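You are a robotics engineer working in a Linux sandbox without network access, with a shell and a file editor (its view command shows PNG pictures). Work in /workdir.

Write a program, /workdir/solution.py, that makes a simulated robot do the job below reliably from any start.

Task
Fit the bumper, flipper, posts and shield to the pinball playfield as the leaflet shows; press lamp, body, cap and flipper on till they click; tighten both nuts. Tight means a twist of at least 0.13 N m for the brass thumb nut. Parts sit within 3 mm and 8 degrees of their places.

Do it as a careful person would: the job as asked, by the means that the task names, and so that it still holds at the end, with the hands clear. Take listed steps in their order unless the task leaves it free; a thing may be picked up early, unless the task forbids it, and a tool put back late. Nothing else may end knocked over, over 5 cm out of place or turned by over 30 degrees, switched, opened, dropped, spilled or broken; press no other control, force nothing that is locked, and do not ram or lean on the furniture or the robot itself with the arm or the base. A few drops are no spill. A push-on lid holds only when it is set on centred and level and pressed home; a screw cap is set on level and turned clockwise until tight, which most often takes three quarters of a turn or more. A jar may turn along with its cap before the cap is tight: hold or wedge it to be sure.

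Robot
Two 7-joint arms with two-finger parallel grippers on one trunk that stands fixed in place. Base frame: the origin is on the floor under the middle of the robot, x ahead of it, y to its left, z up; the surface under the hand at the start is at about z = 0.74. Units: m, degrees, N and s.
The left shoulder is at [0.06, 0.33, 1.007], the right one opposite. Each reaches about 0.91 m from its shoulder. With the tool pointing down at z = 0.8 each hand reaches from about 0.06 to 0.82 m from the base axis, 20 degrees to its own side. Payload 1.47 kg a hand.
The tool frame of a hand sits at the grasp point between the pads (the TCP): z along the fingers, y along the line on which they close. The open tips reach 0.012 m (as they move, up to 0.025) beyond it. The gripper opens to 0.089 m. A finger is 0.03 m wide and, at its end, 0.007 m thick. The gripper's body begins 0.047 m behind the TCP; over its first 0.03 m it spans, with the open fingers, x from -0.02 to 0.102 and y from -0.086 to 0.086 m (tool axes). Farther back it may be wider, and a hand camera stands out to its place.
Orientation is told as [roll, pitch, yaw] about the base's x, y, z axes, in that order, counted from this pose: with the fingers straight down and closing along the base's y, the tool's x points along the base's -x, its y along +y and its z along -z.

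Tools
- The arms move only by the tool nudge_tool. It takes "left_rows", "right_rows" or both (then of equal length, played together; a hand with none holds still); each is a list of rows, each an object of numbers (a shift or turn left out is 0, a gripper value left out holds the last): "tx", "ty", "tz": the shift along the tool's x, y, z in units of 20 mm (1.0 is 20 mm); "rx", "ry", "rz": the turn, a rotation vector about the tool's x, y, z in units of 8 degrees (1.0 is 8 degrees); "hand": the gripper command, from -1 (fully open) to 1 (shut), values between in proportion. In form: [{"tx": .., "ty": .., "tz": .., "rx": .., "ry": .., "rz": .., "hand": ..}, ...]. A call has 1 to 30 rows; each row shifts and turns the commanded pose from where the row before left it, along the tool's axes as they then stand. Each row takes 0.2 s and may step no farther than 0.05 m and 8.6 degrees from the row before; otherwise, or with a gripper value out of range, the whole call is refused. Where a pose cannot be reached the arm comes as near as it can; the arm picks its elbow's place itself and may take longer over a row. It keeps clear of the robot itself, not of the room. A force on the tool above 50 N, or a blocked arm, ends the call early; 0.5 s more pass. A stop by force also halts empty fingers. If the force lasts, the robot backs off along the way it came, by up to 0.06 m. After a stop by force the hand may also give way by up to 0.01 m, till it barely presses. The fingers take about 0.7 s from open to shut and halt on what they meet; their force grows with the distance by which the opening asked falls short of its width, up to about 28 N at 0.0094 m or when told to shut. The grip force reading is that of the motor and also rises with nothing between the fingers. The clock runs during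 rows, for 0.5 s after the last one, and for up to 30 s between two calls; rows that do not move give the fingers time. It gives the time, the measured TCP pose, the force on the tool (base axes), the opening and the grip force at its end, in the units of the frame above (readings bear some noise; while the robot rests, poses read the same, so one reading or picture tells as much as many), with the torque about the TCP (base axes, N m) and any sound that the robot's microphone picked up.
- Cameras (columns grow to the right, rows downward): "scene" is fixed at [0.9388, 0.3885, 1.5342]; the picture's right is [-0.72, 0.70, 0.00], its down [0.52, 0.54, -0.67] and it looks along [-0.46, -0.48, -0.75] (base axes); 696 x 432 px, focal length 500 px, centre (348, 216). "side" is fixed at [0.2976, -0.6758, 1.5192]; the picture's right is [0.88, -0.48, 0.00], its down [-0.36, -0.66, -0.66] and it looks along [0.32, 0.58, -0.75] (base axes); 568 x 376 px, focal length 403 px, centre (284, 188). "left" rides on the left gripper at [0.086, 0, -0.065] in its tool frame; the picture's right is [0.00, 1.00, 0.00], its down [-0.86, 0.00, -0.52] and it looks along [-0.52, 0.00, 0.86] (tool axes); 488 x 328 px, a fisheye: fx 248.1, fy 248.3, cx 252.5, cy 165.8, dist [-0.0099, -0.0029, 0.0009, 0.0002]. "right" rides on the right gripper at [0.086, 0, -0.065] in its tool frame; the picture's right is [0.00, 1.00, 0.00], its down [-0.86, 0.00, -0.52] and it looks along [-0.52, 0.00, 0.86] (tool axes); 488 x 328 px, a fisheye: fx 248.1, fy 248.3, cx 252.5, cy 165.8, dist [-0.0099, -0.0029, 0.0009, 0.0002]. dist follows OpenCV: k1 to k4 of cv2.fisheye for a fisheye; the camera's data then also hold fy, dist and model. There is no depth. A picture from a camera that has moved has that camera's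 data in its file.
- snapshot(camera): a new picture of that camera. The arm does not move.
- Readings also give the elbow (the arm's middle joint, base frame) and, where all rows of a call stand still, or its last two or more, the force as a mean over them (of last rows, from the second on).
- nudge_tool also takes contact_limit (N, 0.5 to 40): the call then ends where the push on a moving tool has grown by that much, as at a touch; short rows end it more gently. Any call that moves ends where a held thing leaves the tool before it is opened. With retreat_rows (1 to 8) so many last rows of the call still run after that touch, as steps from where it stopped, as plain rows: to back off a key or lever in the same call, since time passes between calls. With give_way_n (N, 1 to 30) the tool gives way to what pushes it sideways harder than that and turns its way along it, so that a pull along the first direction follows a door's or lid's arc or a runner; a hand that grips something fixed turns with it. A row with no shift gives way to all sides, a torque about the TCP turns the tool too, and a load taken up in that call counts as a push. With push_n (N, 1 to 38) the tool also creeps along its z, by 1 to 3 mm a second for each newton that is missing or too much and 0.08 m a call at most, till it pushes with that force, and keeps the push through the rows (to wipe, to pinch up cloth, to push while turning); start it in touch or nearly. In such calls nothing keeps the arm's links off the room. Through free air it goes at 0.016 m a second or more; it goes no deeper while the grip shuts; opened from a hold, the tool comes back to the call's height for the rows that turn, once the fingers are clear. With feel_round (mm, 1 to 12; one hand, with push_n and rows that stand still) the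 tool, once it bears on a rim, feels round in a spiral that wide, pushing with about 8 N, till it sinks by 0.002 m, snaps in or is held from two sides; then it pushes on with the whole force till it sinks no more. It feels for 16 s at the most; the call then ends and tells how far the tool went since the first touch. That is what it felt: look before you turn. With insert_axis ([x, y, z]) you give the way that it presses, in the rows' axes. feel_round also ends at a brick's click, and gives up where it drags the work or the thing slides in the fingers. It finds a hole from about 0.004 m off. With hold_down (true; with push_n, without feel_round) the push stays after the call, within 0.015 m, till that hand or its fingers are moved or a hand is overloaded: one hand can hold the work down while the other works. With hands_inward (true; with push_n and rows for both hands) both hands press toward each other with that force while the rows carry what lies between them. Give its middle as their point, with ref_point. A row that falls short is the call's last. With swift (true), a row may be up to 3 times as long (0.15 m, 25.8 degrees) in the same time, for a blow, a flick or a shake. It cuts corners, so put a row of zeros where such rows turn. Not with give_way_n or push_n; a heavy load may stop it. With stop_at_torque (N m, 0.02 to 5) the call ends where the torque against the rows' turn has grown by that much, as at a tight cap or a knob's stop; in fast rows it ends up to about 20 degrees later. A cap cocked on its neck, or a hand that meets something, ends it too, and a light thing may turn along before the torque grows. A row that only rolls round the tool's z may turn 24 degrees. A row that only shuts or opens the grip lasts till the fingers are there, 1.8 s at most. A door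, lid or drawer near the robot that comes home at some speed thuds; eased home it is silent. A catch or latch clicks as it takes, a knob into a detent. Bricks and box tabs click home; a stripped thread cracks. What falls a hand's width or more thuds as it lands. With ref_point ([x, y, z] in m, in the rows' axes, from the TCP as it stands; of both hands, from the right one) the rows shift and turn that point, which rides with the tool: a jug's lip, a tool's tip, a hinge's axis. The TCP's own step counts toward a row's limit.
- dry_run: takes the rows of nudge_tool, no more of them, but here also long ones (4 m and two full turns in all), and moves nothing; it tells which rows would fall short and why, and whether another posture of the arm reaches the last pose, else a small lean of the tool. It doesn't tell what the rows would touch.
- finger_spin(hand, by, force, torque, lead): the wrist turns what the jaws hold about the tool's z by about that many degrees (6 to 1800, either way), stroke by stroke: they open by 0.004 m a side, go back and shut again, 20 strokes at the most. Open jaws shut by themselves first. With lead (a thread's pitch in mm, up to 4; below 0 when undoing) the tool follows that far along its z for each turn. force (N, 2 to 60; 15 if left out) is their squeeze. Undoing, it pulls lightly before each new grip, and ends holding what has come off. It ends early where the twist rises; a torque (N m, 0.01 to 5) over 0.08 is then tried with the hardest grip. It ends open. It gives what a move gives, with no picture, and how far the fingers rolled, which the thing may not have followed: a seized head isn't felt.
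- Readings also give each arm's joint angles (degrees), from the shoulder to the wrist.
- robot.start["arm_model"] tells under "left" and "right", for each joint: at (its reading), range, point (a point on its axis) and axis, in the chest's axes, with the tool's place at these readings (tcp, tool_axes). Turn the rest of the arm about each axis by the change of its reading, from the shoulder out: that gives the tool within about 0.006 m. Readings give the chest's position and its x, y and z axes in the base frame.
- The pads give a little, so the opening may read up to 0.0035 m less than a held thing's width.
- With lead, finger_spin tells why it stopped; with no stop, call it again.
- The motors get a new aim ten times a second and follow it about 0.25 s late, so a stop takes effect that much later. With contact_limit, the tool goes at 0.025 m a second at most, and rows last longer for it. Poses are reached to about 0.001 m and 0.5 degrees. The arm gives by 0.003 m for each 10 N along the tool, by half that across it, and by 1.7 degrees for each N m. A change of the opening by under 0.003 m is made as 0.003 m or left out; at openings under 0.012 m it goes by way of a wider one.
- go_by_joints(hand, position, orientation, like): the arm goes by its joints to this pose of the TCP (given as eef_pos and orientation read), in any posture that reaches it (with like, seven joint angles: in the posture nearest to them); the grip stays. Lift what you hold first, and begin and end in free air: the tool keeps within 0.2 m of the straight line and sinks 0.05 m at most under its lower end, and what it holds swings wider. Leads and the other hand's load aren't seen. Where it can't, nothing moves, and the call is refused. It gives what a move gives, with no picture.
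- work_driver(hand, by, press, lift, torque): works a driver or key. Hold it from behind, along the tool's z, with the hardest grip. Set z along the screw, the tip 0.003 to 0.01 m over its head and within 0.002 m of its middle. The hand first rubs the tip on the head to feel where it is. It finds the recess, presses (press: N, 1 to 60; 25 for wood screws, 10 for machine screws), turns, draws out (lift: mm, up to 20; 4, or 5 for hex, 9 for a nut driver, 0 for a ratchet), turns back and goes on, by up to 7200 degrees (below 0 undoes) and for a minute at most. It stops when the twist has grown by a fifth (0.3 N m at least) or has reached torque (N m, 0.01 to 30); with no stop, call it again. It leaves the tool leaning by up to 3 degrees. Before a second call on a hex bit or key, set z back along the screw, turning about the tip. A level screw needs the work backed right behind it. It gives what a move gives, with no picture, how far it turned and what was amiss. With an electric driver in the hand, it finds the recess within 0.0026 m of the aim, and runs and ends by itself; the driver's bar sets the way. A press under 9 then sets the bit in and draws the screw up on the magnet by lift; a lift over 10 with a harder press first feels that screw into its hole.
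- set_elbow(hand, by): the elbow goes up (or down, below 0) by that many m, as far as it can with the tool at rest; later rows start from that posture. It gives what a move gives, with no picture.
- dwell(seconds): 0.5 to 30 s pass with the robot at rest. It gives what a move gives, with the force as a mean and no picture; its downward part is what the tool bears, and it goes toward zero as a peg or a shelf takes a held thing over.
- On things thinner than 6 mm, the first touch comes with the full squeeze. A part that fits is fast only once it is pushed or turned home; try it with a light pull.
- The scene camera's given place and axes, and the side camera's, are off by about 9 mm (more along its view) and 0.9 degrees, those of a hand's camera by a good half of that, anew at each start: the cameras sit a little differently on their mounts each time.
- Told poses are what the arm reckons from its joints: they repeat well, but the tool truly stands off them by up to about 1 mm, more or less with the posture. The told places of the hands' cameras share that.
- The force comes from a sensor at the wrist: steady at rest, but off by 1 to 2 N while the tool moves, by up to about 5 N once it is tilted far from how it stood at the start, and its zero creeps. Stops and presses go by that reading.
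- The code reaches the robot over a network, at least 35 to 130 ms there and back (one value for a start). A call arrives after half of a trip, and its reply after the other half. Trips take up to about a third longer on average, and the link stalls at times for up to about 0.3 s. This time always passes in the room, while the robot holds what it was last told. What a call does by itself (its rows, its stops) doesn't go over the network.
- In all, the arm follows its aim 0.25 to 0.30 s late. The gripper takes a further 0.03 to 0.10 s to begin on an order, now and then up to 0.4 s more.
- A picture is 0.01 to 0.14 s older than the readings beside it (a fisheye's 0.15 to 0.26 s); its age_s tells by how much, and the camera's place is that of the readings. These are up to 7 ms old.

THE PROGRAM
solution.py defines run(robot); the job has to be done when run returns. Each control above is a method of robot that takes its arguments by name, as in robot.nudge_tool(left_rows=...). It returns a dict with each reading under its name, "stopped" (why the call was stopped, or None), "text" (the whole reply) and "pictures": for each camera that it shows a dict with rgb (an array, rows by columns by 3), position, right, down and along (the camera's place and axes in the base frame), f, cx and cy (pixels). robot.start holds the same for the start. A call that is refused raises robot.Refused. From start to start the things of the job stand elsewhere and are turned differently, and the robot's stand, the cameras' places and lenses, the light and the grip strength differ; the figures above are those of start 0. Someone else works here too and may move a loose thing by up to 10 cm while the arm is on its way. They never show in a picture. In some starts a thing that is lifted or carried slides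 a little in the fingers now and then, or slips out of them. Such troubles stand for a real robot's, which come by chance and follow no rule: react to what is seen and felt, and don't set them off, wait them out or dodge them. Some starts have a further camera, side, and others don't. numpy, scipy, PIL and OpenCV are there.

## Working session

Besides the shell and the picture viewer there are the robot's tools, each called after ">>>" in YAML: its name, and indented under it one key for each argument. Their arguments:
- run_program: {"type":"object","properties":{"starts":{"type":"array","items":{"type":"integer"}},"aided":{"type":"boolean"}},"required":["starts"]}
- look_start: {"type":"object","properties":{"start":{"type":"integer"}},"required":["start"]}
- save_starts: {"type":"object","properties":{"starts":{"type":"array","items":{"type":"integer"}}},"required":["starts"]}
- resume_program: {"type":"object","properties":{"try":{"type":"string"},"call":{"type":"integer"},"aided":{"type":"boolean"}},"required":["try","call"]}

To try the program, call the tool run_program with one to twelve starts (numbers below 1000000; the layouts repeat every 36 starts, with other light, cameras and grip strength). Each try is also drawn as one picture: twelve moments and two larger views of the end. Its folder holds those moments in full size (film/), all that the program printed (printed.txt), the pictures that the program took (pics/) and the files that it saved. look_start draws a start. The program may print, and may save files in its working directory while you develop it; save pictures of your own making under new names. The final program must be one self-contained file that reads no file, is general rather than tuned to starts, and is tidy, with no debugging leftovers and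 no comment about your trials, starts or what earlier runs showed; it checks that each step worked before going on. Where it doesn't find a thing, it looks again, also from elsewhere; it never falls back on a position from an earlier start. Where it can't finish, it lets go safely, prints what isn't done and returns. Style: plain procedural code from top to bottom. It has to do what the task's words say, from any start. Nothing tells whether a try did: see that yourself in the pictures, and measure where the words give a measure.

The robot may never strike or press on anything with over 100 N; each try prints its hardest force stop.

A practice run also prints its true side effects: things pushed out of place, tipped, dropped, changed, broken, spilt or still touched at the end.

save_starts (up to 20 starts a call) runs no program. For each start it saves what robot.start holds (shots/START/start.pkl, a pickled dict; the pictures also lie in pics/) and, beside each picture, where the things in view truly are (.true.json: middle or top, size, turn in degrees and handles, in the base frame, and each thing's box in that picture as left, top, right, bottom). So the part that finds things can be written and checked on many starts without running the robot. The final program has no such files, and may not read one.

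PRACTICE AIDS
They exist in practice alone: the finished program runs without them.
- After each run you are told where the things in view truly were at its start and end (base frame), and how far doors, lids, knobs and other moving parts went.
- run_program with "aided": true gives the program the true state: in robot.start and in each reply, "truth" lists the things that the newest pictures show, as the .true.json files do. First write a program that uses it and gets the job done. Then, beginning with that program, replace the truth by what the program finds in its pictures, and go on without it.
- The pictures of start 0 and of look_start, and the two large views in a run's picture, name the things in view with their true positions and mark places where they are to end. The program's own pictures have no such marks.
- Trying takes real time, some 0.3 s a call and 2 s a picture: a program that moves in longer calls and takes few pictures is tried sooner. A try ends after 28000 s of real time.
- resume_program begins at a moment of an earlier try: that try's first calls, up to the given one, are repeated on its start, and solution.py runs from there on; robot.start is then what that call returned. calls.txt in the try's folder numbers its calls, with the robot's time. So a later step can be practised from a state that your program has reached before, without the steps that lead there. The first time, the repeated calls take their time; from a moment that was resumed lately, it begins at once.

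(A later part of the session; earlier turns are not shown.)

```bash
cd /workdir && cat > solution.py <<'E'
import numpy as np
from scipy.spatial.transform import Rotation as R
def run(robot):
    s = robot.start
    def show(s):
        tr = {t["name"]: t["centre"][2] for t in robot.snapshot(camera="left").get("truth") or [] if any(k in t["name"] for k in ("cap", "body", "playfield"))}
        print(s["left_eef_pos"], s["left_force"], s["left_opening"], tr, [l for l in s["text"].split("\n") if "sound" in l.lower()])
    def go(s, p, hand, n=6):
        M = R.from_euler("xyz", s["left_orientation"], degrees=True).as_matrix() @ np.diag([-1, 1, -1])
        d = M.T @ (np.array(p) - s["left_eef_pos"]) / 0.02 / n
        return robot.nudge_tool(left_rows=[dict(tx=d[0], ty=d[1], tz=d[2], hand=hand)] * n + [dict(hand=hand)] * 3)
    show(s)
    s = go(s, s["left_eef_pos"], -1)
    s = go(s, [0.5775, 0.2665, 0.844], -0.7)
    s = go(s, [0.5775, 0.2665, 0.844], 1); show(s)
    for z in (0.846, 0.848, 0.850):
        s = go(s, [0.5775, 0.2665, z], 1); show(s)
E
```

```text
(no output)
```

>>> resume_program:
  try: "055_start281"
  call: 275
  aided: true

```text
start 281: the program ran to its end; ended at 420 s after 11 calls; force stops 0; side effects: pop cap is still touched; picture: runs/061_start281/film.png
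truly, at the start (base frame, m): pinball playfield piece middle [0.571, 0.191, 0.775], turned -79.0 degrees; skirt spring middle [0.352, 0.375, 0.744], turned -180.0 degrees; yellow bumper skirt middle [0.332, 0.516, 0.748], turned 11.0 degrees; kicker ring middle [0.559, 0.576, 0.753], turned -70.0 degrees; green star post middle [0.849, -0.03, 0.752], turned 19.0 degrees; green star post middle [0.466, 0.02, 0.752], turned 36.0 degrees; green star post middle [0.722, -0.119, 0.752], turned -178.0 degrees; orange slingshot shield middle [0.676, -0.049, 0.759], turned -49.0 degrees; orange bumper lamp middle [0.414, 0.417, 0.746], turned -95.0 degrees; white bumper body middle [0.417, 0.356, 0.755], turned -173.0 degrees; red bumper cap middle [0.404, 0.568, 0.75], turned 69.0 degrees; flipper bat middle [0.426, 0.165, 0.751], turned 122.0 degrees; brass thumb nut middle [0.774, 0.076, 0.746], turned -43.0 degrees; brass thumb nut middle [0.556, -0.02, 0.746], turned -25.0 degrees; drilled oak block middle [0.624, 0.472, 0.749], turned -79.0 degrees; round oak rest middle [0.685, -0.05, 0.749], turned -49.0 degrees
truly, at the end (base frame, m): pinball playfield piece middle [0.572, 0.192, 0.775], turned -80.0 degrees; yellow bumper skirt middle [0.579, 0.266, 0.785], turned -39.0 degrees; kicker ring middle [0.578, 0.266, 0.782], turned -80.0 degrees; green star post middle [0.849, -0.03, 0.752], turned 19.0 degrees; green star post middle [0.466, 0.02, 0.752], turned 36.0 degrees; green star post middle [0.722, -0.119, 0.752], turned -178.0 degrees; orange slingshot shield middle [0.676, -0.049, 0.759], turned -49.0 degrees; white bumper body middle [0.579, 0.266, 0.811], turned 106.0 degrees; red bumper cap middle [0.578, 0.266, 0.838], turned 38.0 degrees; flipper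 bat middle [0.426, 0.165, 0.751], turned 122.0 degrees; brass thumb nut middle [0.774, 0.076, 0.746], turned -43.0 degrees; brass thumb nut middle [0.556, -0.02, 0.746], turned -25.0 degrees; drilled oak block middle [0.624, 0.472, 0.749], turned -79.0 degrees; pinball leaflet middle [0.89, 0.223, 0.873], turned -77.0 degrees; round oak rest middle [0.685, -0.05, 0.749], turned -49.0 degrees
[0.5764, 0.268, 0.8964] [0.8, -0.2, -0.5] 0.0704 {'pinball playfield piece': 0.775, 'white bumper body': 0.811, 'red bumper cap': 0.831} []
[0.5771, 0.2668, 0.8436] [-1.1, 1.6, -0.4] 0.0556 {'pinball playfield piece': 0.775, 'white bumper body': 0.811, 'red bumper cap': 0.831} []
[0.5785, 0.2662, 0.844] [0.5, -1.1, -6.1] 0.0556 {'pinball playfield piece': 0.775, 'white bumper body': 0.811, 'red bumper cap': 0.832} []
[0.5772, 0.2668, 0.8507] [0.8, -0.4, -0.6] 0.0556 {'pinball playfield piece': 0.775, 'white bumper body': 0.811, 'red bumper cap': 0.838} []
[0.5772, 0.2668, 0.8507] [0.8, -0.2, -0.6] 0.0556 {'pinball playfield piece': 0.775, 'white bumper body': 0.811, 'red bumper cap': 0.838} []
```

```bash
cd /workdir && cp solution.py v/probe4.py && cp v/clean4.py solution.py && cmp solution.py runs/055_start321/solution.py && cmp solution.py runs/054_start268/solution.py && python3 -m py_compile solution.py && echo "solution.py is the file of runs 054 and 055"
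```

```text
solution.py is the file of runs 054 and 055
```

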